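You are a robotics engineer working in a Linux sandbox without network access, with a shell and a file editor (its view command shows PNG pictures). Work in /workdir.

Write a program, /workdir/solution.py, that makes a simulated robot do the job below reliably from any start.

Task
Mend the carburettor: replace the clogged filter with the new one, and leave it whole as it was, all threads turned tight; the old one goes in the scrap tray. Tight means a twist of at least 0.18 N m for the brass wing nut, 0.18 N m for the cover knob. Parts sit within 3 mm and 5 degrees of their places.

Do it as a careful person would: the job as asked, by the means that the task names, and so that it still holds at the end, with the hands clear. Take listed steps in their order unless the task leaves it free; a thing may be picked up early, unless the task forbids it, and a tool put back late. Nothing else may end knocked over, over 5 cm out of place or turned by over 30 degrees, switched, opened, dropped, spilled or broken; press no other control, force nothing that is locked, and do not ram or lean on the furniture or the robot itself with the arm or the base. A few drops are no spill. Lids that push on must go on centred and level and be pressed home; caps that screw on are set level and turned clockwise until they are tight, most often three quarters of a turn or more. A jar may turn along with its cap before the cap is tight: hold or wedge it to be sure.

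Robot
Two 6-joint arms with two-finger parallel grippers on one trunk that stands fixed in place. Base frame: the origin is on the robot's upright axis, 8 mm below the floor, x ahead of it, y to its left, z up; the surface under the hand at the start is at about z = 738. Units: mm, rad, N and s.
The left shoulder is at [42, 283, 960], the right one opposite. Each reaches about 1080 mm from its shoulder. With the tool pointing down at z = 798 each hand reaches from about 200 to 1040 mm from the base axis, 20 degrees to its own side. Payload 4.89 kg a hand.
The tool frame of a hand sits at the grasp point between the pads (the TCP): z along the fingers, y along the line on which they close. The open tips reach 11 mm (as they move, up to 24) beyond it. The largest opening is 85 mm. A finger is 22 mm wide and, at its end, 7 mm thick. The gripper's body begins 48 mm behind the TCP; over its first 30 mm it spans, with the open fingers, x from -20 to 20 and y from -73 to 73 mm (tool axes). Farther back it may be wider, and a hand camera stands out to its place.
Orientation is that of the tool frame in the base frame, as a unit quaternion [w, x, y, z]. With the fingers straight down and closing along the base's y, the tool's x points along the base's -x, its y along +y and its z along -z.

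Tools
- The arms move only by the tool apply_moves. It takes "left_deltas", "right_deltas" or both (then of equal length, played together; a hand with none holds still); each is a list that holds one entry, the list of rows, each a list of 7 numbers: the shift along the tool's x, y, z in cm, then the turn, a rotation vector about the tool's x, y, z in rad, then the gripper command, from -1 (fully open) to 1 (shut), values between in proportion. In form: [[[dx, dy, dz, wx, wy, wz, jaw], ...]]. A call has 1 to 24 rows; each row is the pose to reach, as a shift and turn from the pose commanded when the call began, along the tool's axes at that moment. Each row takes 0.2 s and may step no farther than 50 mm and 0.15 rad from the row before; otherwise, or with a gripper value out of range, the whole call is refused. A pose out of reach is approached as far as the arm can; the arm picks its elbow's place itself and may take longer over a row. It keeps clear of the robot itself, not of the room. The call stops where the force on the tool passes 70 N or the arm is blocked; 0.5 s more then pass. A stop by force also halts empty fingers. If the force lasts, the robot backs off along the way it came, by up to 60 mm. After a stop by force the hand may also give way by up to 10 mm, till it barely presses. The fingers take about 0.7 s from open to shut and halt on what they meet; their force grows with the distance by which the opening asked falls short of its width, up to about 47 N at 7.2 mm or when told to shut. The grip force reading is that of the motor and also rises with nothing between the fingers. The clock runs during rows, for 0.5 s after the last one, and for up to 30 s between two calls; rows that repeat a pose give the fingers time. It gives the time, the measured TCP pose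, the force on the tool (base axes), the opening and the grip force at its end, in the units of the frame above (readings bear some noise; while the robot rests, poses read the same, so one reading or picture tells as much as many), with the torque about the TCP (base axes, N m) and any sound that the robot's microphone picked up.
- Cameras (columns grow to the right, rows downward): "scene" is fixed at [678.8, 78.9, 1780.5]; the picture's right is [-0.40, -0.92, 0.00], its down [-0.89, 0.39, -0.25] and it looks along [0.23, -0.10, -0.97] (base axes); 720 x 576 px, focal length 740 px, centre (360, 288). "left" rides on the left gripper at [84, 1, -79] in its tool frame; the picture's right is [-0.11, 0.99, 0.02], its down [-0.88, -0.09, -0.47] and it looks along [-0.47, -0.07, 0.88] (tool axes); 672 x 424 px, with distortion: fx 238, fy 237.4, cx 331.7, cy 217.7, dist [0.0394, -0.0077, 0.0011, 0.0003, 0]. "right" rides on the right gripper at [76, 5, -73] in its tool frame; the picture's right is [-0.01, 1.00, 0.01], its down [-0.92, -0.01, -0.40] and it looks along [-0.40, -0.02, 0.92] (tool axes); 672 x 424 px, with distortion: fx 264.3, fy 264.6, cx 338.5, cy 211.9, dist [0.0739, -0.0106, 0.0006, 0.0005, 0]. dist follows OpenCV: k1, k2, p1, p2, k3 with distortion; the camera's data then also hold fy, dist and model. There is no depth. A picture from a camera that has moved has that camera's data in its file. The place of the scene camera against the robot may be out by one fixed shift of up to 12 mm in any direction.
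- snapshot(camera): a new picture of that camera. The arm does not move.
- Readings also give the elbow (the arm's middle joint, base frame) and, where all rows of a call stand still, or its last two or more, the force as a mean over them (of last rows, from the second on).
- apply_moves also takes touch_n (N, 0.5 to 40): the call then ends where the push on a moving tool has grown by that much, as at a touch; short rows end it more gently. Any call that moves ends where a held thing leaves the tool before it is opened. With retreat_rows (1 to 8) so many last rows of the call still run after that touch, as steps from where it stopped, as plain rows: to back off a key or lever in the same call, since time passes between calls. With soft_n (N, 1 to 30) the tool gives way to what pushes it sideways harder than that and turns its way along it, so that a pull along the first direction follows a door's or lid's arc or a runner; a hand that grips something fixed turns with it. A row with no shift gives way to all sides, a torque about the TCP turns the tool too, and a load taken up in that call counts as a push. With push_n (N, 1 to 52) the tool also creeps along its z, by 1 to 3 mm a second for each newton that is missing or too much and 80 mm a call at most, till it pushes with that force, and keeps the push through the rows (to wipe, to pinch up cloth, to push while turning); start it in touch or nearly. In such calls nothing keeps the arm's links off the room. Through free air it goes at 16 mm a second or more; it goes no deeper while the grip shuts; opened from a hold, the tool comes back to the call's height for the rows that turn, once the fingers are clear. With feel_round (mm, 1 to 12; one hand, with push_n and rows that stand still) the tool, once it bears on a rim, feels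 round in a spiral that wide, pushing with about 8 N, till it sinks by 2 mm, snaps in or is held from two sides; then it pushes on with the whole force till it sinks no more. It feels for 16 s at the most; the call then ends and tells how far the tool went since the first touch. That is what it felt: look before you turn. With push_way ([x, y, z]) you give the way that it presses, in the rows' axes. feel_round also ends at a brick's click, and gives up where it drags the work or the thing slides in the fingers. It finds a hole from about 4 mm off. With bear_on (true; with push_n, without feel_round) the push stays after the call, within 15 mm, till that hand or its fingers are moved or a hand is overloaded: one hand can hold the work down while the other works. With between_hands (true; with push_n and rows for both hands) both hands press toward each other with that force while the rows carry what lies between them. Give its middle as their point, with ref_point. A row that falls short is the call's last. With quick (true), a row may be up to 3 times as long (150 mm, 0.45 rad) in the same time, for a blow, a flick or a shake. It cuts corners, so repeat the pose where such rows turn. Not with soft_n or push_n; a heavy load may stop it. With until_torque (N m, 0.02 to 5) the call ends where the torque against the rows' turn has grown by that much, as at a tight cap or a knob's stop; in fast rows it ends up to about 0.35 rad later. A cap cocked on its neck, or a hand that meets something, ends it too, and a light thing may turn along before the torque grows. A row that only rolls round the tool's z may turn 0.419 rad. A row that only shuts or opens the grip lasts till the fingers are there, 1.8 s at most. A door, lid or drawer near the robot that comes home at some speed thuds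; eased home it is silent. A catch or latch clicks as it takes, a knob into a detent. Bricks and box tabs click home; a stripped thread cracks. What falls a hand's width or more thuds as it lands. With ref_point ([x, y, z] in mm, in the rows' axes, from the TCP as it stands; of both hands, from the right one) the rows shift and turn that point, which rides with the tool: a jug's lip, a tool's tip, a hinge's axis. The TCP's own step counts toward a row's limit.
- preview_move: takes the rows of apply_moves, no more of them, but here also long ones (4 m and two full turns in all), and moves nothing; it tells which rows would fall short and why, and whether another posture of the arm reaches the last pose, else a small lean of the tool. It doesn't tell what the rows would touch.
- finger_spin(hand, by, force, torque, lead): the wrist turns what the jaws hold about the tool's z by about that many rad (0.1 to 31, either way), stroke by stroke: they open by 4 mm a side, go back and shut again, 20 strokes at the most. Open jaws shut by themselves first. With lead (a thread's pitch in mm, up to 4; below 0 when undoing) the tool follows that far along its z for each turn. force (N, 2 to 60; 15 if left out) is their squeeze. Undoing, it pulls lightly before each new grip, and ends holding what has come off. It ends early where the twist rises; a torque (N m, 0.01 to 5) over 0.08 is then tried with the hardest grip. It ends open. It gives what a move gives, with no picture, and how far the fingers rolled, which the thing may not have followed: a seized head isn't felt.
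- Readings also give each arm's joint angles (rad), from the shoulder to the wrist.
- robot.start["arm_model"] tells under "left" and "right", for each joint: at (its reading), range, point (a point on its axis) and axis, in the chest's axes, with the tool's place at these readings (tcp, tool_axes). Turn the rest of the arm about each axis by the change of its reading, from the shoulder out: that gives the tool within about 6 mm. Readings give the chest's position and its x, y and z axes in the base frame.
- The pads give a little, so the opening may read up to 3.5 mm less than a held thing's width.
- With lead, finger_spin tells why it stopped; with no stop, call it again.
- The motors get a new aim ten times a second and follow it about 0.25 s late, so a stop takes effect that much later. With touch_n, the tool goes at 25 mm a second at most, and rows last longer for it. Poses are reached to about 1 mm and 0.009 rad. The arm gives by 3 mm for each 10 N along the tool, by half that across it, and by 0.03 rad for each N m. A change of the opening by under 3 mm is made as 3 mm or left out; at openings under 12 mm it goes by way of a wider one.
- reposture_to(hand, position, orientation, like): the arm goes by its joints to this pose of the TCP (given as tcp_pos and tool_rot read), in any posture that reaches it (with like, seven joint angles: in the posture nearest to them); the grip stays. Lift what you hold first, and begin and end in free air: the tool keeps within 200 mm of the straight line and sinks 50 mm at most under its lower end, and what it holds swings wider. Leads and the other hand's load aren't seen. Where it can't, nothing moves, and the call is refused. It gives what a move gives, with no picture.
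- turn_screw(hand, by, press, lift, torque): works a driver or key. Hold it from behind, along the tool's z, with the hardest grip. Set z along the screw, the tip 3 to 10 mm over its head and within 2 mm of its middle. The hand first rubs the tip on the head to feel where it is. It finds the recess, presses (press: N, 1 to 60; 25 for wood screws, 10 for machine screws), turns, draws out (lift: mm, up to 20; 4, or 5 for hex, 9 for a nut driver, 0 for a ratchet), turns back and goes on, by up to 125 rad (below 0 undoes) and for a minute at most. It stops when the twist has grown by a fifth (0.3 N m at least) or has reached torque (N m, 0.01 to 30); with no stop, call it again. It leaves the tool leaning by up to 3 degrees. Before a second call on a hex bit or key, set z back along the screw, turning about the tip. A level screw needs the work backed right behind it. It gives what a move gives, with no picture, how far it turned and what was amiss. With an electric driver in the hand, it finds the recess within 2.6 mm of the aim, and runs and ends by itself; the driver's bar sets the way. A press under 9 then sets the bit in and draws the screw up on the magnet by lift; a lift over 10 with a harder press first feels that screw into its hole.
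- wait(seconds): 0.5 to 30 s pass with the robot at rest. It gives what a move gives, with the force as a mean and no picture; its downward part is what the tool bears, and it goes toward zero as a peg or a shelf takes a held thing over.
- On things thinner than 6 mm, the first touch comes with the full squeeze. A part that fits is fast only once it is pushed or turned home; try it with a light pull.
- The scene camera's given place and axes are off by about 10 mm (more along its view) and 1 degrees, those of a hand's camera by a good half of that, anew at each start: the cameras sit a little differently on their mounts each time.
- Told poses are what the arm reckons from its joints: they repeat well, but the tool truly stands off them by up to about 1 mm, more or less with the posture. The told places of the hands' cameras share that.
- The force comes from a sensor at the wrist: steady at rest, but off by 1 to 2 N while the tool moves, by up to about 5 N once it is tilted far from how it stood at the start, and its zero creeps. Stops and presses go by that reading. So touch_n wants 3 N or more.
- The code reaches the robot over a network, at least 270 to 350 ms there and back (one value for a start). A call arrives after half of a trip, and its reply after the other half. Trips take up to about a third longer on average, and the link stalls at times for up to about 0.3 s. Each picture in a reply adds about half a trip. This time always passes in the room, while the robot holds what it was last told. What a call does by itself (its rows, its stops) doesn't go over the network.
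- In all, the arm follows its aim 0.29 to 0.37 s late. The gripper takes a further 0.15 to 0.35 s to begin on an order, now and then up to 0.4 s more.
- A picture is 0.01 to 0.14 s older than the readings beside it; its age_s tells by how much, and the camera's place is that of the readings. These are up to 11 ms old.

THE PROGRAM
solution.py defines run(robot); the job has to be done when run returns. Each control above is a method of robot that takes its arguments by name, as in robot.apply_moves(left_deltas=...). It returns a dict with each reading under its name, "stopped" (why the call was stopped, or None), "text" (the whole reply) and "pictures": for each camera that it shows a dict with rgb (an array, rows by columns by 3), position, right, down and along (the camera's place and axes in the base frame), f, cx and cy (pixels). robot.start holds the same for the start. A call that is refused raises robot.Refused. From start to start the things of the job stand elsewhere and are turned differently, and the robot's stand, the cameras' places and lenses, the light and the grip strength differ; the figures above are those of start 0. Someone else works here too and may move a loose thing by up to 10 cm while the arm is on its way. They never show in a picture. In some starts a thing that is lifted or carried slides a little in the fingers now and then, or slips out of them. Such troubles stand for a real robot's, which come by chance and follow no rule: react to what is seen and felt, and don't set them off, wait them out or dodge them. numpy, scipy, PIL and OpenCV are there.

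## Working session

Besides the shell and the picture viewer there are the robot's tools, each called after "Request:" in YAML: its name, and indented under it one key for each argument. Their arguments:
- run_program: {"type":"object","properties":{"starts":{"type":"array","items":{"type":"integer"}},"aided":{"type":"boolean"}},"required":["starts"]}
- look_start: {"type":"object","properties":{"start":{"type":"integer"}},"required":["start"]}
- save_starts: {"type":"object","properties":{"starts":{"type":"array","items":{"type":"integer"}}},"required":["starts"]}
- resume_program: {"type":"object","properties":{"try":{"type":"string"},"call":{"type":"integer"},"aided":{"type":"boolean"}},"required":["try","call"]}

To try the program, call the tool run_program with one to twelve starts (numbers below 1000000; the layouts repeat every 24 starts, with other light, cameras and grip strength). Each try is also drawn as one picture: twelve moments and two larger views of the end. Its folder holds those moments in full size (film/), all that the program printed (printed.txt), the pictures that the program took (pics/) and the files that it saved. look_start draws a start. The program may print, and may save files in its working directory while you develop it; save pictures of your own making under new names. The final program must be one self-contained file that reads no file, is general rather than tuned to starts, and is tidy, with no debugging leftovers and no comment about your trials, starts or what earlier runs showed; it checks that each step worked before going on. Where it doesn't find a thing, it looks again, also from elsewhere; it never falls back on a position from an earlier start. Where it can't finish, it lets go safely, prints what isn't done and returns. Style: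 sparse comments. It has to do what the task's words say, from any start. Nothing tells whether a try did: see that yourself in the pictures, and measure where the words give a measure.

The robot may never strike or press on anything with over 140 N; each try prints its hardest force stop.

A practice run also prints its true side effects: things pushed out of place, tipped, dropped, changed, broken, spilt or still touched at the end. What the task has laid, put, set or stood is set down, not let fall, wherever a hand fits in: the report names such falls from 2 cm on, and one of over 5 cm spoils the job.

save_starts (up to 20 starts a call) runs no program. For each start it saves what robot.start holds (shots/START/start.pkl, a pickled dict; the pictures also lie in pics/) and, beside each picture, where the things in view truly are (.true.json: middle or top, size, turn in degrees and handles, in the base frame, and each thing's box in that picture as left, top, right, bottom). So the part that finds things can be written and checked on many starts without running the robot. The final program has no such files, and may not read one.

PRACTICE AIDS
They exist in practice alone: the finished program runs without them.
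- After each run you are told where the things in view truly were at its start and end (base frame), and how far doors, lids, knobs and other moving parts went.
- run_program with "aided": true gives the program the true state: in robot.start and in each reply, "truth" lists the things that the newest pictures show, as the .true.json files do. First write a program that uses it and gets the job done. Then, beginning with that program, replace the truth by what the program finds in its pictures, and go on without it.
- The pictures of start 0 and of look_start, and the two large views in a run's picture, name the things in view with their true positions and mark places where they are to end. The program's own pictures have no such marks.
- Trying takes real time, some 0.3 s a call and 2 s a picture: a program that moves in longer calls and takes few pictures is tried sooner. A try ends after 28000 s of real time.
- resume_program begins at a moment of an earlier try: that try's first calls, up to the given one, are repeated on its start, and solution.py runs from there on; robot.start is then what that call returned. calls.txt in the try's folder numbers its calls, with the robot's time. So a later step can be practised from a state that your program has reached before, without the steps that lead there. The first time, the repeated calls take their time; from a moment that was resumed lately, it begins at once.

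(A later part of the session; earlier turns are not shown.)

View /tmp/a.png

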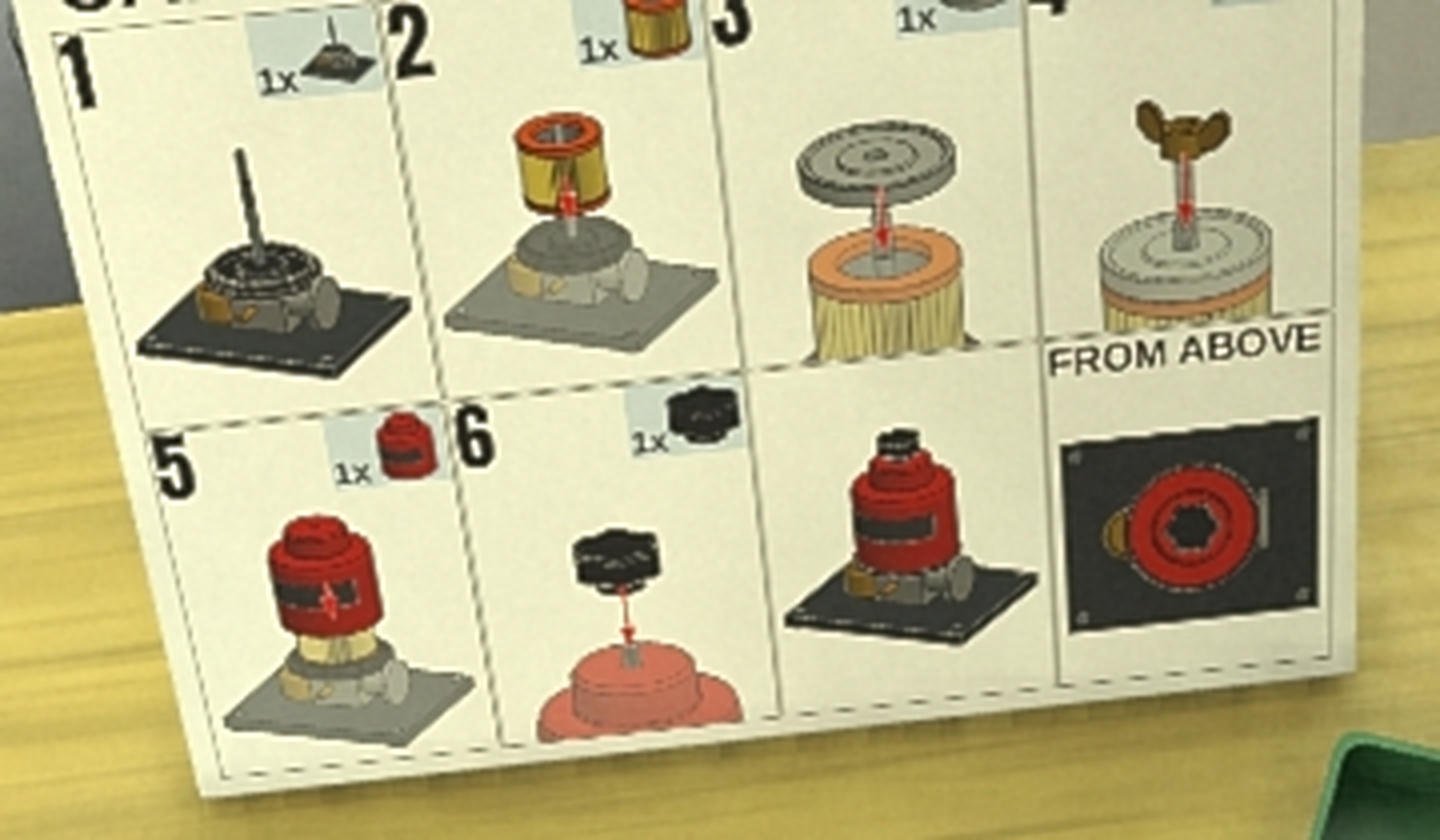

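```bash
mkdir -p /workdir/dev && cd /workdir && cat > dev/truth.py <<'E'
import json,pickle
def truth(i):
    d={}
    for c in ['left','right','scene']:
        for t in json.load(open(f'/workdir/shots/{i}/pics/000_{c}.true.json'))['things']: d[t['name']]=t
    return d
def start(i):
    return pickle.load(open(f'/workdir/shots/{i}/start.pkl','rb'))
E
python3 -c "
import sys; sys.path.insert(0,'dev')
from truth import *
import numpy as np
for i in range(24):
    d=truth(i); s=start(i)
    m=s['arm_model']
    out=[]
    for n in ['mower carburettor','new filter','scrap tray']:
        c=np.array(d[n].get('centre',d[n].get('top')))[:2]
        out.append([int(np.linalg.norm(c-np.array(m[h]['point'][0][:2]))) for h in ['left','right']])
    print(i,out,s['chest position'],m['left']['point'][0], d['mower carburettor']['foot_top_z'], np.round(m['left']['at'],2), np.round(m['right']['at'],2))
"
cat > solution.py <<'E'
import numpy as np
from scipy.spatial.transform import Rotation as Ro

def R_of(q): return Ro.from_quat([q[1],q[2],q[3],q[0]]).as_matrix()
DOWN=np.diag([-1.,1,-1])
def down(yaw): return Ro.from_euler('z',yaw).as_matrix()@DOWN

class B:
    def __init__(s,robot):
        s.r=robot; s.last=robot.start; s.jaw={'left':-1,'right':-1}
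    def pose(s,h): return np.array(s.last[h+'_tcp_pos']),R_of(s.last[h+'_tool_rot'])
    def move(s,h,p=None,R=None,jaw=None,step=40,hold=0,**kw):
        p0,R0=s.pose(h)
        p=p0 if p is None else np.array(p,float); R=R0 if R is None else R
        if jaw is not None: s.jaw[h]=jaw
        d=R0.T@(p-p0); w=Ro.from_matrix(R0.T@R).as_rotvec()
        n=int(max(1,np.ceil(np.linalg.norm(d)/step),np.ceil(np.linalg.norm(w)/0.14)))
        rows=[[*(d*k/n/10),*(w*k/n),s.jaw[h]] for k in range(1,n+1)]
        rows+=[rows[-1]]*hold
        s.last=s.r.apply_moves(**{h+'_deltas':[[list(map(float,r)) for r in rows]]},**kw)
        s.show(h,'move->%s'%np.round(p,1))
        return s.last
    def show(s,h,t):
        l=s.last
        print(t,'| t',l['clock'],l[h+'_tcp_pos'],l[h+'_tool_rot'],'F',l[h+'_wrist_force'],'M',l[h+'_moment'],'gap',l[h+'_finger_gap'],l[h+'_grasp_force'],'stop',l['stopped'],list(l.get('pictures',{})))

def run(robot):
    b=B(robot)
    T={t['name']:t for t in robot.start['truth']}
    print(T)
    k=np.array(T['cover knob']['centre'])
    h='left'
    r=b.move(h,k+[0,0,70],down(-0.5))
    print(r.keys()); print(r['text'])
    r=robot.snapshot(camera=h); print(r.keys()); print(r['text'])
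    b.move(h,k+[0,0,50],down(-0.5))
    b.move(h,k+[0,0,50],down(-0.5))
    b.move(h,k+[0,0,50],down(1.0)); robot.snapshot(camera=h)
    b.move(h,k+[0,0,50],down(-2.0)); robot.snapshot(camera=h)
    yaw=np.radians(T['cover knob']['yaw']+90)
    b.move(h,k+[0,0,50],down(yaw),jaw=-0.3); robot.snapshot(camera=h)
    b.move(h,k+[0,0,16],down(yaw)); robot.snapshot(camera=h)
    b.move(h,jaw=1,hold=3); robot.snapshot(camera=h)
    b.move(h,jaw=-0.1,hold=1)
    for i in range(2):
        b.last=robot.finger_spin(hand=h,by=-31,force=20,lead=-1.5)
        print(b.last['text'])
        r=robot.snapshot(camera=h); print(r['truth'])
        if b.last[h+'_grasp_force']>5: break
    p,R=b.pose(h)
    b.move(h,p+[0,0,25],touch_n=10); r=robot.snapshot(camera=h); print(r['truth'])
E
```

```text
0 [[891, 912], [810, 1092], [1164, 964]] [-0.0, 0.1, 959.9] [60.0, 420.0, 0.0] [738.0, 884.0] [0.13 0.32 0.   1.42 1.74 1.57 0.13] [0.12 0.25 0.   1.58 1.83 1.57 0.12]
1 [[819, 969], [700, 1023], [1008, 918]] [-0.1, 0.2, 959.8] [60.0, 420.0, 0.0] [737.0, 870.0] [-0.09  0.31  0.    1.49  1.81  1.57 -0.09] [0.27 0.13 0.   1.66 1.79 1.57 0.27]
2 [[889, 925], [719, 1001], [1098, 866]] [-0.0, -0.1, 959.8] [60.0, 420.0, 0.0] [727.0, 863.0] [0.09 0.16 0.   1.49 1.66 1.57 0.09] [-0.01  0.22  0.    1.56  1.78  1.57 -0.01]
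3 [[853, 816], [800, 948], [1158, 914]] [-0.1, -0.0, 960.0] [60.0, 420.0, 0.0] [735.0, 881.0] [0.1  0.23 0.   1.44 1.68 1.57 0.1 ] [ 0.11 -0.06  0.    1.69  1.63  1.57  0.11]
4 [[861, 888], [827, 1129], [1052, 869]] [-0.1, -0.0, 960.0] [60.0, 420.0, 0.0] [736.0, 869.0] [0.22 0.05 0.   1.62 1.67 1.57 0.22] [0.05 0.34 0.   1.5  1.84 1.57 0.05]
5 [[827, 954], [784, 1122], [1038, 934]] [0.1, -0.0, 960.0] [60.0, 420.0, 0.0] [725.0, 878.0] [ 0.13 -0.03  0.    1.7   1.66  1.57  0.13] [0.27 0.31 0.   1.53 1.84 1.57 0.27]
6 [[834, 928], [910, 1198], [1038, 963]] [-0.1, -0.1, 960.0] [60.0, 420.0, 0.0] [723.0, 854.0] [-0.17  0.27  0.    1.65  1.92  1.57 -0.17] [0.26 0.26 0.   1.4  1.66 1.57 0.25]
7 [[807, 980], [689, 1030], [971, 890]] [0.0, 0.0, 959.9] [60.0, 420.0, 0.0] [726.0, 870.0] [-0.25  0.16  0.    1.72  1.88  1.57 -0.25] [0.2  0.3  0.   1.57 1.87 1.57 0.2 ]
8 [[820, 895], [846, 1088], [1016, 913]] [0.0, -0.0, 960.0] [60.0, 420.0, 0.0] [739.0, 886.0] [0.15 0.   0.   1.8  1.81 1.57 0.15] [ 0.13 -0.04  0.    1.7   1.66  1.57  0.13]
9 [[817, 905], [905, 1164], [1030, 906]] [0.1, -0.1, 960.0] [60.0, 420.0, 0.0] [722.0, 862.0] [0.01 0.28 0.   1.6  1.88 1.57 0.01] [0.1  0.29 0.   1.45 1.75 1.57 0.1 ]
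10 [[893, 1040], [739, 1118], [1061, 961]] [0.1, 0.2, 960.0] [60.0, 420.0, 0.0] [736.0, 873.0] [-0.04  0.23  0.    1.56  1.79  1.57 -0.04] [0.1  0.19 0.   1.67 1.86 1.57 0.1 ]
11 [[840, 934], [919, 1187], [1005, 876]] [-0.1, -0.1, 960.0] [60.0, 420.0, 0.0] [728.0, 862.0] [-0.11  0.23  0.    1.65  1.88  1.57 -0.11] [0.09 0.13 0.   1.7  1.84 1.57 0.09]
12 [[883, 1029], [809, 1168], [1063, 1018]] [-0.1, -0.1, 959.8] [60.0, 420.0, 0.0] [734.0, 887.0] [-0.17  0.07  0.    1.68  1.76  1.57 -0.17] [0.3  0.14 0.   1.51 1.66 1.57 0.3 ]
13 [[807, 956], [729, 1081], [946, 867]] [0.1, 0.0, 960.1] [60.0, 420.0, 0.0] [735.0, 878.0] [-0.32  0.17  0.    1.55  1.72  1.57 -0.32] [0.29 0.34 0.   1.45 1.79 1.57 0.29]
14 [[837, 1006], [848, 1195], [1054, 1009]] [0.1, -0.0, 960.0] [60.0, 420.0, 0.0] [725.0, 868.0] [-0.12  0.02  0.    1.82  1.85  1.57 -0.12] [0.21 0.04 0.   1.64 1.69 1.57 0.21]
15 [[835, 791], [805, 1036], [1063, 793]] [-0.1, 0.1, 960.1] [60.0, 420.0, 0.0] [733.0, 881.0] [0.33 0.18 0.   1.55 1.73 1.57 0.33] [-0.12  0.02  0.    1.73  1.75  1.57 -0.12]
16 [[833, 925], [897, 1177], [1074, 958]] [-0.1, -0.2, 960.0] [60.0, 420.0, 0.0] [723.0, 864.0] [0.01 0.19 0.   1.62 1.81 1.57 0.01] [0.24 0.1  0.   1.75 1.85 1.57 0.24]
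17 [[869, 1069], [730, 1096], [1056, 1032]] [0.1, 0.1, 960.0] [60.0, 420.0, 0.0] [725.0, 856.0] [-0.27  0.26  0.    1.57  1.83  1.57 -0.27] [0.39 0.28 0.   1.59 1.87 1.57 0.39]
18 [[868, 967], [925, 1209], [1108, 1017]] [0.1, -0.0, 960.2] [60.0, 420.0, 0.0] [724.0, 863.0] [0.03 0.08 0.   1.61 1.69 1.57 0.03] [0.12 0.3  0.   1.42 1.72 1.57 0.12]
19 [[913, 821], [867, 974], [1137, 799]] [-0.1, 0.1, 959.9] [60.0, 420.0, 0.0] [721.0, 860.0] [0.29 0.24 0.   1.55 1.79 1.57 0.29] [-0.23 -0.12  0.    1.87  1.74  1.57 -0.23]
20 [[908, 900], [848, 1027], [1093, 863]] [0.0, 0.1, 959.9] [60.0, 420.0, 0.0] [721.0, 864.0] [0.02 0.25 0.   1.61 1.86 1.57 0.02] [ 0.12 -0.04  0.    1.77  1.73  1.57  0.12]
21 [[878, 941], [782, 1104], [1019, 870]] [0.0, -0.1, 959.8] [60.0, 420.0, 0.0] [734.0, 877.0] [ 0.07 -0.1   0.    1.74  1.64  1.57  0.07] [0.26 0.1  0.   1.63 1.73 1.57 0.26]
22 [[843, 1047], [886, 1252], [1035, 1045]] [0.1, 0.1, 959.9] [60.0, 420.0, 0.0] [732.0, 867.0] [-0.13  0.16  0.    1.51  1.67  1.57 -0.13] [0.41 0.26 0.   1.4  1.66 1.57 0.41]
23 [[850, 996], [915, 1194], [1082, 1005]] [0.0, 0.1, 959.9] [60.0, 420.0, 0.0] [721.0, 852.0] [-0.05  0.04  0.    1.74  1.78  1.57 -0.05] [0.15 0.24 0.   1.55 1.79 1.57 0.15]
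```

Request:
run_program:
  starts: [0]
  aided: true

```text
start 0: the program ran to its end; ended at 158 s after 21 calls; force stops 0; side effects: none; picture: runs/003_start0/film.png
truly, at the start (base frame, mm): mower carburettor middle [858.0, 23.0, 811.0], turned -107.0 degrees; new filter middle [864.0, 320.0, 773.0], turned -8.0 degrees; air filter cover middle [858.0, 23.0, 832.0], turned -107.0 degrees; cover knob middle [858.0, 23.0, 883.0], turned -107.0 degrees; scrap tray top [1010.0, -253.0, 742.0], turned -66.0 degrees; air cleaner board middle [942.0, 347.0, 743.0], turned -66.0 degrees
truly, at the end (base frame, mm): mower carburettor middle [857.0, 22.0, 811.0], turned -107.0 degrees; new filter middle [864.0, 320.0, 773.0], turned -8.0 degrees; air filter cover middle [857.0, 22.0, 832.0], turned -107.0 degrees; cover knob middle [857.0, 22.0, 887.0], turned -135.0 degrees; scrap tray top [1010.0, -253.0, 742.0], turned -66.0 degrees; scrap tray middle [1010.0, -253.0, 753.0], turned -66.0 degrees; air cleaner board middle [942.0, 347.0, 743.0], turned -66.0 degrees; air cleaner leaflet middle [1271.0, 76.0, 871.0], turned -87.0 degrees
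, 0.1, 959.9]
chest axes: [[1.0, 0.0, 0.0], [0.0, 1.0, 0.0], [0.0, 0.0, 1.0]]
fingers rolled: -12.566
strokes: 5
[{'name': 'mower carburettor', 'centre': [857.0, 22.0, 811.0], 'size': [155.0, 124.0, 146.0], 'yaw': -107.0, 'tilt': 0, 'foot_top_z': [738.0, 884.0]}, {'name': 'new filter', 'centre': [864.0, 320.0, 773.0], 'size': [60.0, 60.0, 52.0], 'yaw': -8.0, 'tilt': 0, 'foot_top_z': [747.0, 799.0]}, {'name': 'air filter cover', 'centre': [857.0, 22.0, 832.0], 'size': [80.0, 80.0, 83.0], 'yaw': -107.0, 'tilt': 0, 'foot_top_z': [790.0, 873.0]}, {'name': 'cover knob', 'centre': [857.0, 22.0, 887.0], 'size': [33.0, 33.0, 19.0], 'yaw': -135.0, 'tilt': 0, 'foot_top_z': [877.0, 896.0]}, {'name': 'scrap tray', 'top': [1010.0, -253.0, 742.0], 'size': [157.0, 110.0], 'yaw': -66.0}, {'name': 'scrap tray', 'centre': [1010.0, -253.0, 753.0], 'size': [169.0, 121.0, 30.0], 'yaw': -66.0, 'tilt': 0, 'foot_top_z': [738.0, 768.0]}, {'name': 'air cleaner board', 'centre': [942.0, 347.0, 743.0], 'size': [239.0, 201.0, 9.0], 'yaw': -66.0, 'tilt': 0, 'foot_top_z': [738.0, 747.0]}, {'name': 'air cleaner leaflet', 'centre': [1271.0, 76.0, 871.0], 'size': [420.0, 193.0, 265.0], 'yaw': -87.0, 'tilt': 0, 'foot_top_z': [738.0, 1003.0]}]
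move->[857.   22.6 930. ] | t 157.1 [857.1, 22.8, 929.7] [0.003, 0.922, -0.387, 0.005] F [-0.1, -0.4, -0.8] M [0.05, -0.03, -0.01] gap 45.9 0.1 stop None []
[{'name': 'mower carburettor', 'centre': [857.0, 22.0, 811.0], 'size': [155.0, 124.0, 146.0], 'yaw': -107.0, 'tilt': 0, 'foot_top_z': [738.0, 884.0]}, {'name': 'new filter', 'centre': [864.0, 320.0, 773.0], 'size': [60.0, 60.0, 52.0], 'yaw': -8.0, 'tilt': 0, 'foot_top_z': [747.0, 799.0]}, {'name': 'air filter cover', 'centre': [857.0, 22.0, 832.0], 'size': [80.0, 80.0, 83.0], 'yaw': -107.0, 'tilt': 0, 'foot_top_z': [790.0, 873.0]}, {'name': 'cover knob', 'centre': [857.0, 22.0, 887.0], 'size': [33.0, 33.0, 19.0], 'yaw': -135.0, 'tilt': 0, 'foot_top_z': [877.0, 896.0]}, {'name': 'scrap tray', 'top': [1010.0, -253.0, 742.0], 'size': [157.0, 110.0], 'yaw': -66.0}, {'name': 'scrap tray', 'centre': [1010.0, -253.0, 753.0], 'size': [169.0, 121.0, 30.0], 'yaw': -66.0, 'tilt': 0, 'foot_top_z': [738.0, 768.0]}, {'name': 'air cleaner board', 'centre': [942.0, 347.0, 743.0], 'size': [239.0, 201.0, 9.0], 'yaw': -66.0, 'tilt': 0, 'foot_top_z': [738.0, 747.0]}, {'name': 'air cleaner leaflet', 'centre': [1271.0, 76.0, 871.0], 'size': [420.0, 193.0, 265.0], 'yaw': -87.0, 'tilt': 0, 'foot_top_z': [738.0, 1003.0]}]
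```

```bash
cd /workdir && ls -R runs/003_start0 | head -50; cat runs/003_start0/calls.txt; grep -v -e '^right_' -e '^chest' runs/003_start0/printed.txt | cut -c1-420
```

```text
runs/003_start0:
calls.txt
film
film.png
pics
printed.txt
solution.py

runs/003_start0/film:
00_0s.png
01_5s.png
02_5s.png
03_14s.png
04_14s.png
05_20s.png
06_20s.png
07_90s.png
08_90s.png
09_155s.png
10_155s.png
11_158s.png

runs/003_start0/pics:
000_left.json
000_left.png
000_right.json
000_right.png
000_scene.json
000_scene.png
002_left.json
002_left.png
007_left.json
007_left.png
010_left.json
010_left.png
012_left.json
012_left.png
015_left.json
015_left.png
017_left.json
017_left.png
021_left.json
021_left.png
024_left.json
024_left.png
026_left.json
026_left.png
1 2.6 s apply_moves
2 2.9 s snapshot
3 4.1 s apply_moves
4 5.2 s apply_moves
5 8.3 s apply_moves
6 8.6 s snapshot
7 14.2 s apply_moves
8 14.5 s snapshot
9 18.1 s apply_moves
10 18.4 s snapshot
11 19.6 s apply_moves
12 19.9 s snapshot
13 22.4 s apply_moves
14 22.6 s snapshot
15 24.5 s apply_moves
16 90.1 s finger_spin
17 90.4 s snapshot
18 154.8 s finger_spin
19 155.1 s snapshot
20 157.1 s apply_moves
21 157.4 s snapshot
{'mower carburettor': {'name': 'mower carburettor', 'centre': [858.0, 23.0, 811.0], 'size': [155.0, 124.0, 146.0], 'yaw': -107.0, 'tilt': 0, 'foot_top_z': [738.0, 884.0]}, 'new filter': {'name': 'new filter', 'centre': [864.0, 320.0, 773.0], 'size': [60.0, 60.0, 52.0], 'yaw': -8.0, 'tilt': 0, 'foot_top_z': [747.0, 799.0]}, 'air filter cover': {'name': 'air filter cover', 'centre': [858.0, 23.0, 832.0], 'size': [80.0,
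move->[858.  23. 953.] | t 2.6 [857.5, 23.3, 953.0] [0.001, 0.245, 0.969, 0.002] F [-0.1, -0.1, -0.3] M [0.01, -0.02, -0.01] gap 85.1 0.1 stop None []
dict_keys(['stopped', 'text', 'clock', 'left_tcp_pos', 'left_tool_rot', 'left_wrist_force', 'left_moment', 'left_finger_gap', 'left_grasp_force', 'left_joint angles', 'left_elbow', 'right_tcp_pos', 'right_tool_rot', 'right_wrist_force', 'right_moment', 'right_finger_gap', 'right_grasp_force', 'right_joint angles', 'right_elbow', "left joints allow a turn about the tool's z of", 'chest position', 'chest axes', 'truth'
clock: 2.6
left_tcp_pos: [857.5, 23.3, 953.0]
left_tool_rot: [0.001, 0.245, 0.969, 0.002]
left_wrist_force: [-0.1, -0.1, -0.3]
left_moment: [0.01, -0.02, -0.01]
left_finger_gap: 85.1
left_grasp_force: 0.1
left_joint angles: [0.312, 1.204, 0.0, 0.155, 1.363, 1.576, -0.185]
left_elbow: [434.9, 292.0, 1112.9]
left joints allow a turn about the tool's z of: [2.793, -3.142]
dict_keys(['stopped', 'text', 'taken', 'truth', 'pictures'])
taken
move->[858.  23. 933.] | t 4.1 [858.1, 23.3, 933.2] [-0.001, 0.25, 0.968, -0.003] F [-0.2, -0.3, 0.3] M [0.05, -0.04, 0.0] gap 85.1 0.1 stop None []
move->[858.  23. 933.] | t 5.2 [858.4, 21.9, 933.0] [-0.001, 0.249, 0.968, 0.002] F [0.1, -0.6, 0.0] M [0.07, 0.02, 0.0] gap 85.1 0.1 stop None []
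move->[858.  23. 933.] | t 8.3 [857.7, 23.0, 932.7] [0.0, -0.483, 0.876, -0.001] F [-0.6, 0.4, 0.7] M [-0.06, -0.07, 0.0] gap 85.1 0.0 stop None []
move->[858.  23. 933.] | t 14.2 [858.9, 23.4, 933.8] [0.002, 0.842, 0.539, 0.001] F [-0.4, -0.3, 0.0] M [0.03, -0.05, -0.01] gap 85.1 0.2 stop None []
move->[858.  23. 933.] | t 18.1 [857.5, 23.1, 932.5] [0.0, 0.15, 0.989, 0.002] F [-0.3, 0.0, 0.4] M [-0.01, -0.04, 0.0] gap 55.1 0.1 stop None []
move->[858.  23. 899.] | t 19.6 [857.5, 23.1, 900.3] [-0.001, 0.144, 0.99, -0.003] F [0.3, 0.2, 0.5] M [-0.04, 0.04, 0.0] gap 55.1 0.1 stop None []
move->[857.5  23.1 900.3] | t 22.4 [857.5, 23.0, 899.4] [-0.001, 0.144, 0.99, -0.002] F [1.2, -2.2, -0.1] M [1.04, -0.35, -0.07] gap 33.3 46.5 stop None []
move->[857.5  23.  899.4] | t 24.5 [857.4, 22.8, 899.3] [-0.001, 0.144, 0.99, -0.003] F [0.4, 0.4, 0.0] M [-0.05, 0.05, 0.0] gap 46.9 0.0 stop None []
clock: 90.1
left_tcp_pos: [857.5, 22.0, 901.9]
left_tool_rot: [0.0, 0.923, -0.386, -0.001]
left_wrist_force: [0.3, 0.2, 0.4]
left_mean force: [0.16, 0.14, 0.11]
left_moment: [-0.03, 0.04, 0.0]
left_finger_gap: 48.8
left_grasp_force: 0.0
left_joint angles: [0.312, 1.162, 0.0, 0.368, 1.529, 1.571, 2.66]
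left_elbow: [429.1, 294.1, 1129.1]
fingers rolled: -12.06
strokes: 6
[{'name': 'mower carburettor', 'centre': [857.0, 22.0, 811.0], 'size': [155.0, 124.0, 146.0], 'yaw': -107.0, 'tilt': 0, 'foot_top_z': [738.0, 884.0]}, {'name': 'new filter', 'centre': [864.0, 320.0, 773.0], 'size': [60.0, 60.0, 52.0], 'yaw': -8.0, 'tilt': 0, 'foot_top_z': [747.0, 799.0]}, {'name': 'air filter cover', 'centre': [857.0, 22.0, 832.0], 'size': [80.0, 80.0, 83.0], 'yaw': -107.0, 'tilt': 0, 'foot_top_z': [
clock: 154.8
left_tcp_pos: [857.0, 22.6, 905.0]
left_tool_rot: [0.003, 0.922, -0.387, 0.005]
left_wrist_force: [0.3, 0.3, 0.3]
left_mean force: [0.33, 0.14, 0.22]
left_moment: [-0.03, 0.02, 0.0]
left_finger_gap: 48.8
left_grasp_force: 0.0
left_joint angles: [0.311, 1.141, 0.0, 0.407, 1.555, 1.566, 2.656]
left_elbow: [425.9, 295.9, 1137.1]
fingers rolled: -12.566
strokes: 5
[{'name': 'mower carburettor', 'centre': [857.0, 22.0, 811.0], 'size': [155.0, 124.0, 146.0], 'yaw': -107.0, 'tilt': 0, 'foot_top_z': [738.0, 884.0]}, {'name': 'new filter', 'centre': [864.0, 320.0, 773.0], 'size': [60.0, 60.0, 52.0], 'yaw': -8.0, 'tilt': 0, 'foot_top_z': [747.0, 799.0]}, {'name': 'air filter cover', 'centre': [857.0, 22.0, 832.0], 'size': [80.0, 80.0, 83.0], 'yaw': -107.0, 'tilt': 0, 'foot_top_z': [
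move->[857.   22.6 930. ] | t 157.1 [857.1, 22.8, 929.7] [0.003, 0.922, -0.387, 0.005] F [-0.1, -0.4, -0.8] M [0.05, -0.03, -0.01] gap 45.9 0.1 stop None []
[{'name': 'mower carburettor', 'centre': [857.0, 22.0, 811.0], 'size': [155.0, 124.0, 146.0], 'yaw': -107.0, 'tilt': 0, 'foot_top_z': [738.0, 884.0]}, {'name': 'new filter', 'centre': [864.0, 320.0, 773.0], 'size': [60.0, 60.0, 52.0], 'yaw': -8.0, 'tilt': 0, 'foot_top_z': [747.0, 799.0]}, {'name': 'air filter cover', 'centre': [857.0, 22.0, 832.0], 'size': [80.0, 80.0, 83.0], 'yaw': -107.0, 'tilt': 0, 'foot_top_z': [
```

View /workdir/runs/003_start0/film.png

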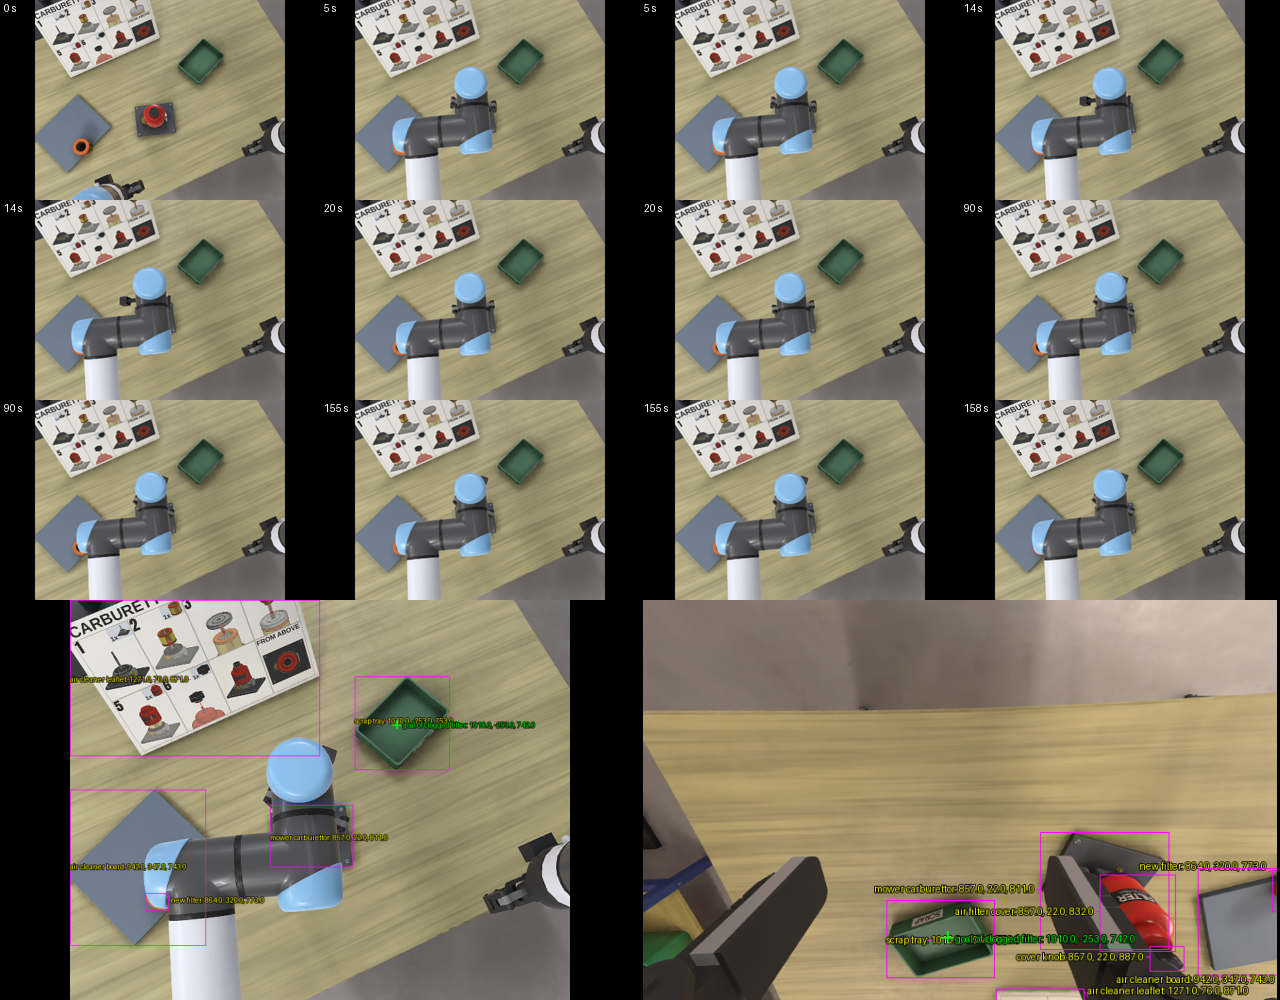

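```bash
cd /workdir && cat > dev/mont.py <<'E'
import sys,glob
from PIL import Image, ImageDraw
def mont(files,out='/tmp/a.png',cols=3,scale=1.0,crop=None):
    ims=[]
    for f in files:
        im=Image.open(f).convert('RGB')
        if crop: im=im.crop(crop)
        im=im.resize((int(im.width*scale),int(im.height*scale)),Image.LANCZOS)
        ImageDraw.Draw(im).text((3,3),'/'.join(f.split('/')[-3:]),fill=(0,255,255))
        ims.append(im)
    w=max(i.width for i in ims);h=max(i.height for i in ims)
    W=Image.new('RGB',(w*min(cols,len(ims)),h*((len(ims)+cols-1)//cols)))
    for j,im in enumerate(ims): W.paste(im,((j%cols)*w,(j//cols)*h))
    W.save(out)
if __name__=='__main__':
    import argparse
    a=argparse.ArgumentParser();a.add_argument('f',nargs='+');a.add_argument('-c',type=int,default=3);a.add_argument('-s',type=float,default=1);a.add_argument('-o',default='/tmp/a.png');a.add_argument('--crop')
    a=a.parse_args()
    mont(a.f,a.o,a.c,a.s,tuple(map(int,a.crop.split(','))) if a.crop else None)
E
python3 dev/mont.py runs/003_start0/pics/0{02,07,10,12,17,26}_left.png -c 2
```

```text
(no output)
```

View /tmp/a.png

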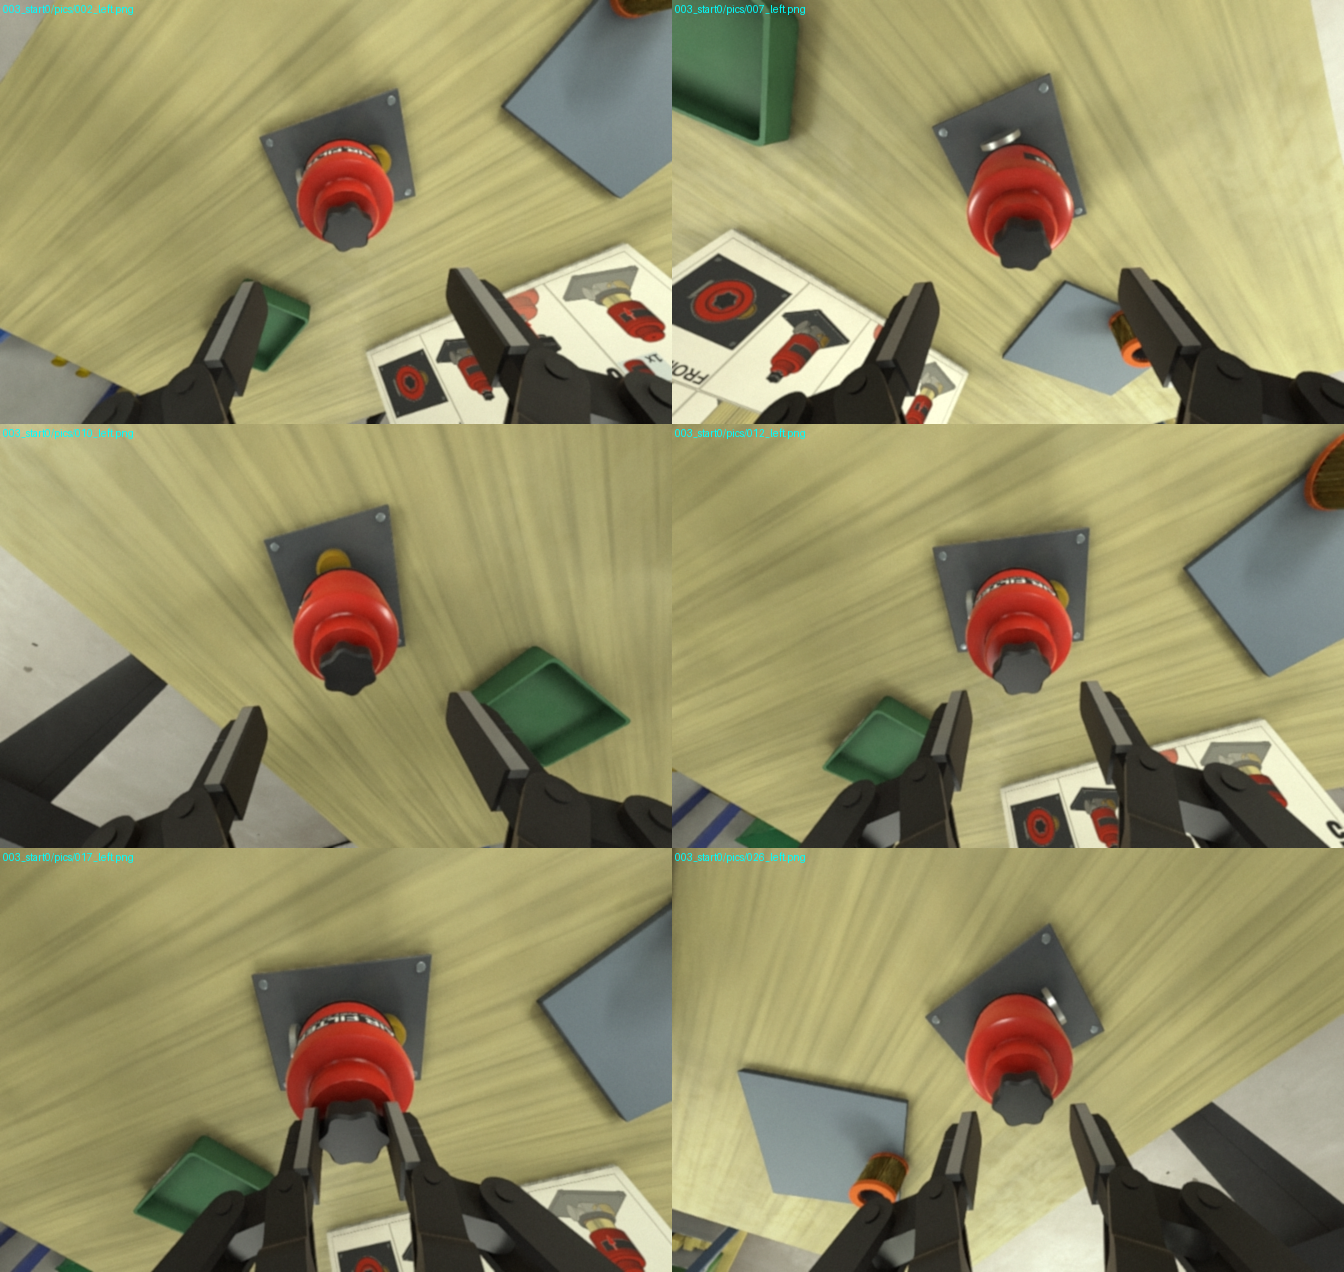

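```bash
cd /workdir && cat > dev/base.py <<'E'
import numpy as np
from scipy.spatial.transform import Rotation as Ro
np.set_printoptions(suppress=True,precision=2,linewidth=200)
def R_of(q): return Ro.from_quat([q[1],q[2],q[3],q[0]]).as_matrix()
DOWN=np.diag([-1.,1,-1])
def down(yaw): return Ro.from_euler('z',yaw).as_matrix()@DOWN
def yaw_of(R): return np.arctan2(-R[1,0],-R[0,0])
def J(w): return float(np.clip(1-w/42.5,-1,1))
class B:
    def __init__(s,robot):
        s.r=robot; s.last=robot.start
        if 'clock' not in s.last: s.last=robot.wait(seconds=0.5)
        s.jaw={h:(1 if s.last[h+'_grasp_force']>5 else J(s.last[h+'_finger_gap'])) for h in('left','right')}
        s.cmd={h:s.pose(h) for h in s.jaw}
    def pose(s,h): return np.array(s.last[h+'_tcp_pos']),R_of(s.last[h+'_tool_rot'])
    def sync(s,h): s.cmd[h]=s.pose(h)
    def move(s,h,p=None,R=None,jaw=None,step=40,hold=0,rstep=0.14,**kw):
        p0,R0=s.cmd[h]
        p=p0 if p is None else np.array(p,float); R=R0 if R is None else R
        if jaw is not None: s.jaw[h]=jaw
        d=R0.T@(p-p0); w=Ro.from_matrix(R0.T@R).as_rotvec()
        n=int(max(1,np.ceil(np.linalg.norm(d)/step),np.ceil(np.linalg.norm(w)/rstep)))
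        if n+hold>24:
            s.move(h,(p0+p)/2,R0@Ro.from_rotvec(w/2).as_matrix(),None,step,0,rstep,**kw)
            if s.last['stopped']: return s.last
            return s.move(h,p,R,None,step,hold,rstep,**kw)
        rows=[[*(d*k/n/10),*(w*k/n),s.jaw[h]] for k in range(1,n+1)]
        rows+=[rows[-1]]*hold
        s.last=s.r.apply_moves(**{h+'_deltas':[[list(map(float,r)) for r in rows]]},**kw)
        s.cmd[h]=(p,R)
        s.show(h,'mv%s %s'%(np.round(p,1),kw or ''))
        if s.last['stopped'] or 'push_n' in kw or 'soft_n' in kw: s.sync(h)
        return s.last
    def by(s,h,d,**kw): return s.move(h,s.cmd[h][0]+d,**kw)
    def spin(s,h,**kw):
        s.last=s.r.finger_spin(hand=h,**kw); s.show(h,'spin %s'%kw); s.sync(h)
        s.jaw[h]=(1 if s.last[h+'_grasp_force']>5 else J(s.last[h+'_finger_gap']))
    def show(s,h,t):
        l=s.last; p,R=s.pose(h)
        extra=[x for x in l['text'].split('\n') if not x.startswith(('left','right','chest','clock'))]
        print(t,'| t',l['clock'],p,'e',p-s.cmd[h][0],np.round(1000*Ro.from_matrix(R@s.cmd[h][1].T).as_rotvec()),'yaw %.2f'%yaw_of(R),'F',l.get(h+'_mean force',l[h+'_wrist_force']),'M',l[h+'_moment'],'gap',l[h+'_finger_gap'],l[h+'_grasp_force'],extra or '')
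    def snap(s,c,*names):
        r=s.r.snapshot(camera=c)
        T={t['name']:t for t in r.get('truth',[])}
        for n,t in T.items():
            if names==('all',) or any(k in n for k in names): print('   T',n,t.get('centre',t.get('top')),t['size'],t['yaw'],t.get('tilt'),t.get('foot_top_z'))
        return T
E
cat dev/base.py - > solution.py <<'E'
def run(robot):
    import time
    t0=time.time()
    b=B(robot); h='left'
    for i in range(4): b.move(h)
    for d in [(0.3,0,0),(0.3,0,0),(0,0.3,0),(0,-0.3,0),(0,0,0.3),(0,0,1),(0,0,1),(0,0,1),(0,0,-1),(0,0,-1),(0,0,-1),(0,0,0),(0,0,0)]: b.by(h,d)
    for d in [(0,0,5),(0,0,-5),(0,0,5),(0,0,-5)]: b.by(h,d,step=1,hold=3)
    for d in [(0,0,5),(0,0,-5),(0,0,5),(0,0,-5)]: b.by(h,d,touch_n=5)
    b.last=robot.wait(seconds=2); b.show(h,'wait')
    print(time.time()-t0)
    b.move(h,[857,22,904],down(yaw_of(b.cmd[h][1])))
    for i in range(4):
        b.spin(h,by=-31,force=20,lead=-1.0)
        b.snap(h,'knob')
        print(time.time()-t0)
        if b.last[h+'_grasp_force']>5: break
    b.by(h,[0,0,25],touch_n=10); b.snap(h,'all')
E
```

```text
(no output)
```

Request:
resume_program:
  try: "003_start0"
  call: 20
  aided: true

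```text
start 0: the program ran to its end; ended at 243 s after 31 calls; force stops 0; side effects: ac knob is still touched; picture: runs/004_start0/film.png
truly, at the start (base frame, mm): mower carburettor middle [858.0, 23.0, 811.0], turned -107.0 degrees; new filter middle [864.0, 320.0, 773.0], turned -8.0 degrees; air filter cover middle [858.0, 23.0, 832.0], turned -107.0 degrees; cover knob middle [858.0, 23.0, 883.0], turned -107.0 degrees; scrap tray top [1010.0, -253.0, 742.0], turned -66.0 degrees; air cleaner board middle [942.0, 347.0, 743.0], turned -66.0 degrees
truly, at the end (base frame, mm): mower carburettor middle [857.0, 22.0, 811.0], turned -107.0 degrees; new filter middle [864.0, 320.0, 773.0], turned -8.0 degrees; air filter cover middle [857.0, 22.0, 832.0], turned -107.0 degrees; cover knob middle [857.0, 22.0, 918.0], turned 45.0 degrees; scrap tray top [1010.0, -253.0, 742.0], turned -66.0 degrees; scrap tray middle [1010.0, -253.0, 753.0], turned -66.0 degrees; air cleaner board middle [942.0, 347.0, 743.0], turned -66.0 degrees; air cleaner leaflet middle [1271.0, 76.0, 871.0], turned -87.0 degrees
2 
mv[857.6  22.6 930. ]  | t 180.5 [857.3  22.7 930.7] e [-0.3  0.1  0.7] [0. 0. 0.] yaw 2.35 F [0.53, 0.39, 0.41] M [-0.08, 0.06, 0.01] gap 45.9 0.1 
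mv[857.6  22.6 935. ]  | t 183.0 [857.4  22.6 935.1] e [-0.2  0.   0.1] [0. 0. 0.] yaw 2.35 F [0.06, 0.16, -0.04] M [-0.04, -0.01, -0.01] gap 45.9 0.0 
mv[857.6  22.6 930. ]  | t 185.4 [857.3  22.7 930.3] e [-0.3  0.1  0.3] [0. 0. 0.] yaw 2.35 F [-0.2, 0.1, 0.34] M [0.03, -0.07, 0.0] gap 45.9 0.1 
mv[857.6  22.6 935. ] {'touch_n': 5} | t 186.5 [857.6  22.6 935.5] e [0.  0.  0.5] [0. 0. 0.] yaw 2.35 F [0.9, 0.0, 0.1] M [0.0, 0.12, -0.01] gap 45.9 0.1 
mv[857.6  22.6 930. ] {'touch_n': 5} | t 187.6 [857.4  22.8 930. ] e [-0.2  0.2  0. ] [0. 0. 0.] yaw 2.35 F [0.4, -0.1, 0.9] M [0.02, 0.05, -0.01] gap 45.9 0.1 
mv[857.6  22.6 935. ] {'touch_n': 5} | t 188.7 [857.7  22.5 935.6] e [ 0.1 -0.1  0.6] [0. 0. 0.] yaw 2.35 F [0.1, 0.1, -0.2] M [0.0, 0.0, 0.0] gap 45.9 0.0 
mv[857.6  22.6 930. ] {'touch_n': 5} | t 189.8 [857.6  22.8 930.4] e [0.  0.2 0.4] [0. 0. 0.] yaw 2.35 F [0.1, -0.1, 0.4] M [0.02, 0.0, 0.01] gap 45.9 0.2 
wait | t 192.6 [857.8  22.8 930.3] e [0.2 0.2 0.3] [0. 0. 0.] yaw 2.35 F [0.16, -0.05, 0.34] M [-0.02, 0.0, 0.01] gap 45.9 0.0 
18.417831659317017
mv[857.  22. 904.]  | t 193.7 [857.   21.7 904.4] e [ 0.  -0.3  0.4] [ 4. -2. -2.] yaw 2.34 F [0.3, -0.2, 0.4] M [0.03, 0.04, -0.01] gap 45.9 0.1 
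spin {'by': -31, 'force': 20, 'lead': -1.0} | t 240.6 [857.2  22.1 911.8] e [0.2 0.1 7.8] [ 5.  7. -4.] yaw 2.34 F [-0.2, 0.3, -0.7] M [-0.04, -0.04, -0.01] gap 33.3 46.1 ['fingers rolled: -9.425', 'strokes: 4', 'stopped: it has come off its thread and is still held']
   T cover knob [857.0, 22.0, 893.0] [33.0, 33.0, 19.0] 45.0 0 [884.0, 903.0]
85.48371315002441
mv[857.2  22.1 936.8] {'touch_n': 10} | t 242.9 [856.8  21.8 936.3] e [-0.4 -0.3 -0.5] [0. 0. 0.] yaw 2.34 F [0.3, -0.4, -0.4] M [0.06, 0.05, 0.0] gap 33.3 45.8 
   T mower carburettor [857.0, 22.0, 811.0] [155.0, 124.0, 146.0] -107.0 0 [738.0, 884.0]
   T new filter [864.0, 320.0, 773.0] [60.0, 60.0, 52.0] -8.0 0 [747.0, 799.0]
   T air filter cover [857.0, 22.0, 832.0] [80.0, 80.0, 83.0] -107.0 0 [790.0, 873.0]
   T cover knob [857.0, 22.0, 918.0] [33.0, 33.0, 19.0] 45.0 0 [908.0, 927.0]
   T scrap tray [1010.0, -253.0, 753.0] [169.0, 121.0, 30.0] -66.0 0 [738.0, 768.0]
   T air cleaner board [942.0, 347.0, 743.0] [239.0, 201.0, 9.0] -66.0 0 [738.0, 747.0]
   T air cleaner leaflet [1271.0, 76.0, 871.0] [420.0, 193.0, 265.0] -87.0 0 [738.0, 1003.0]
```

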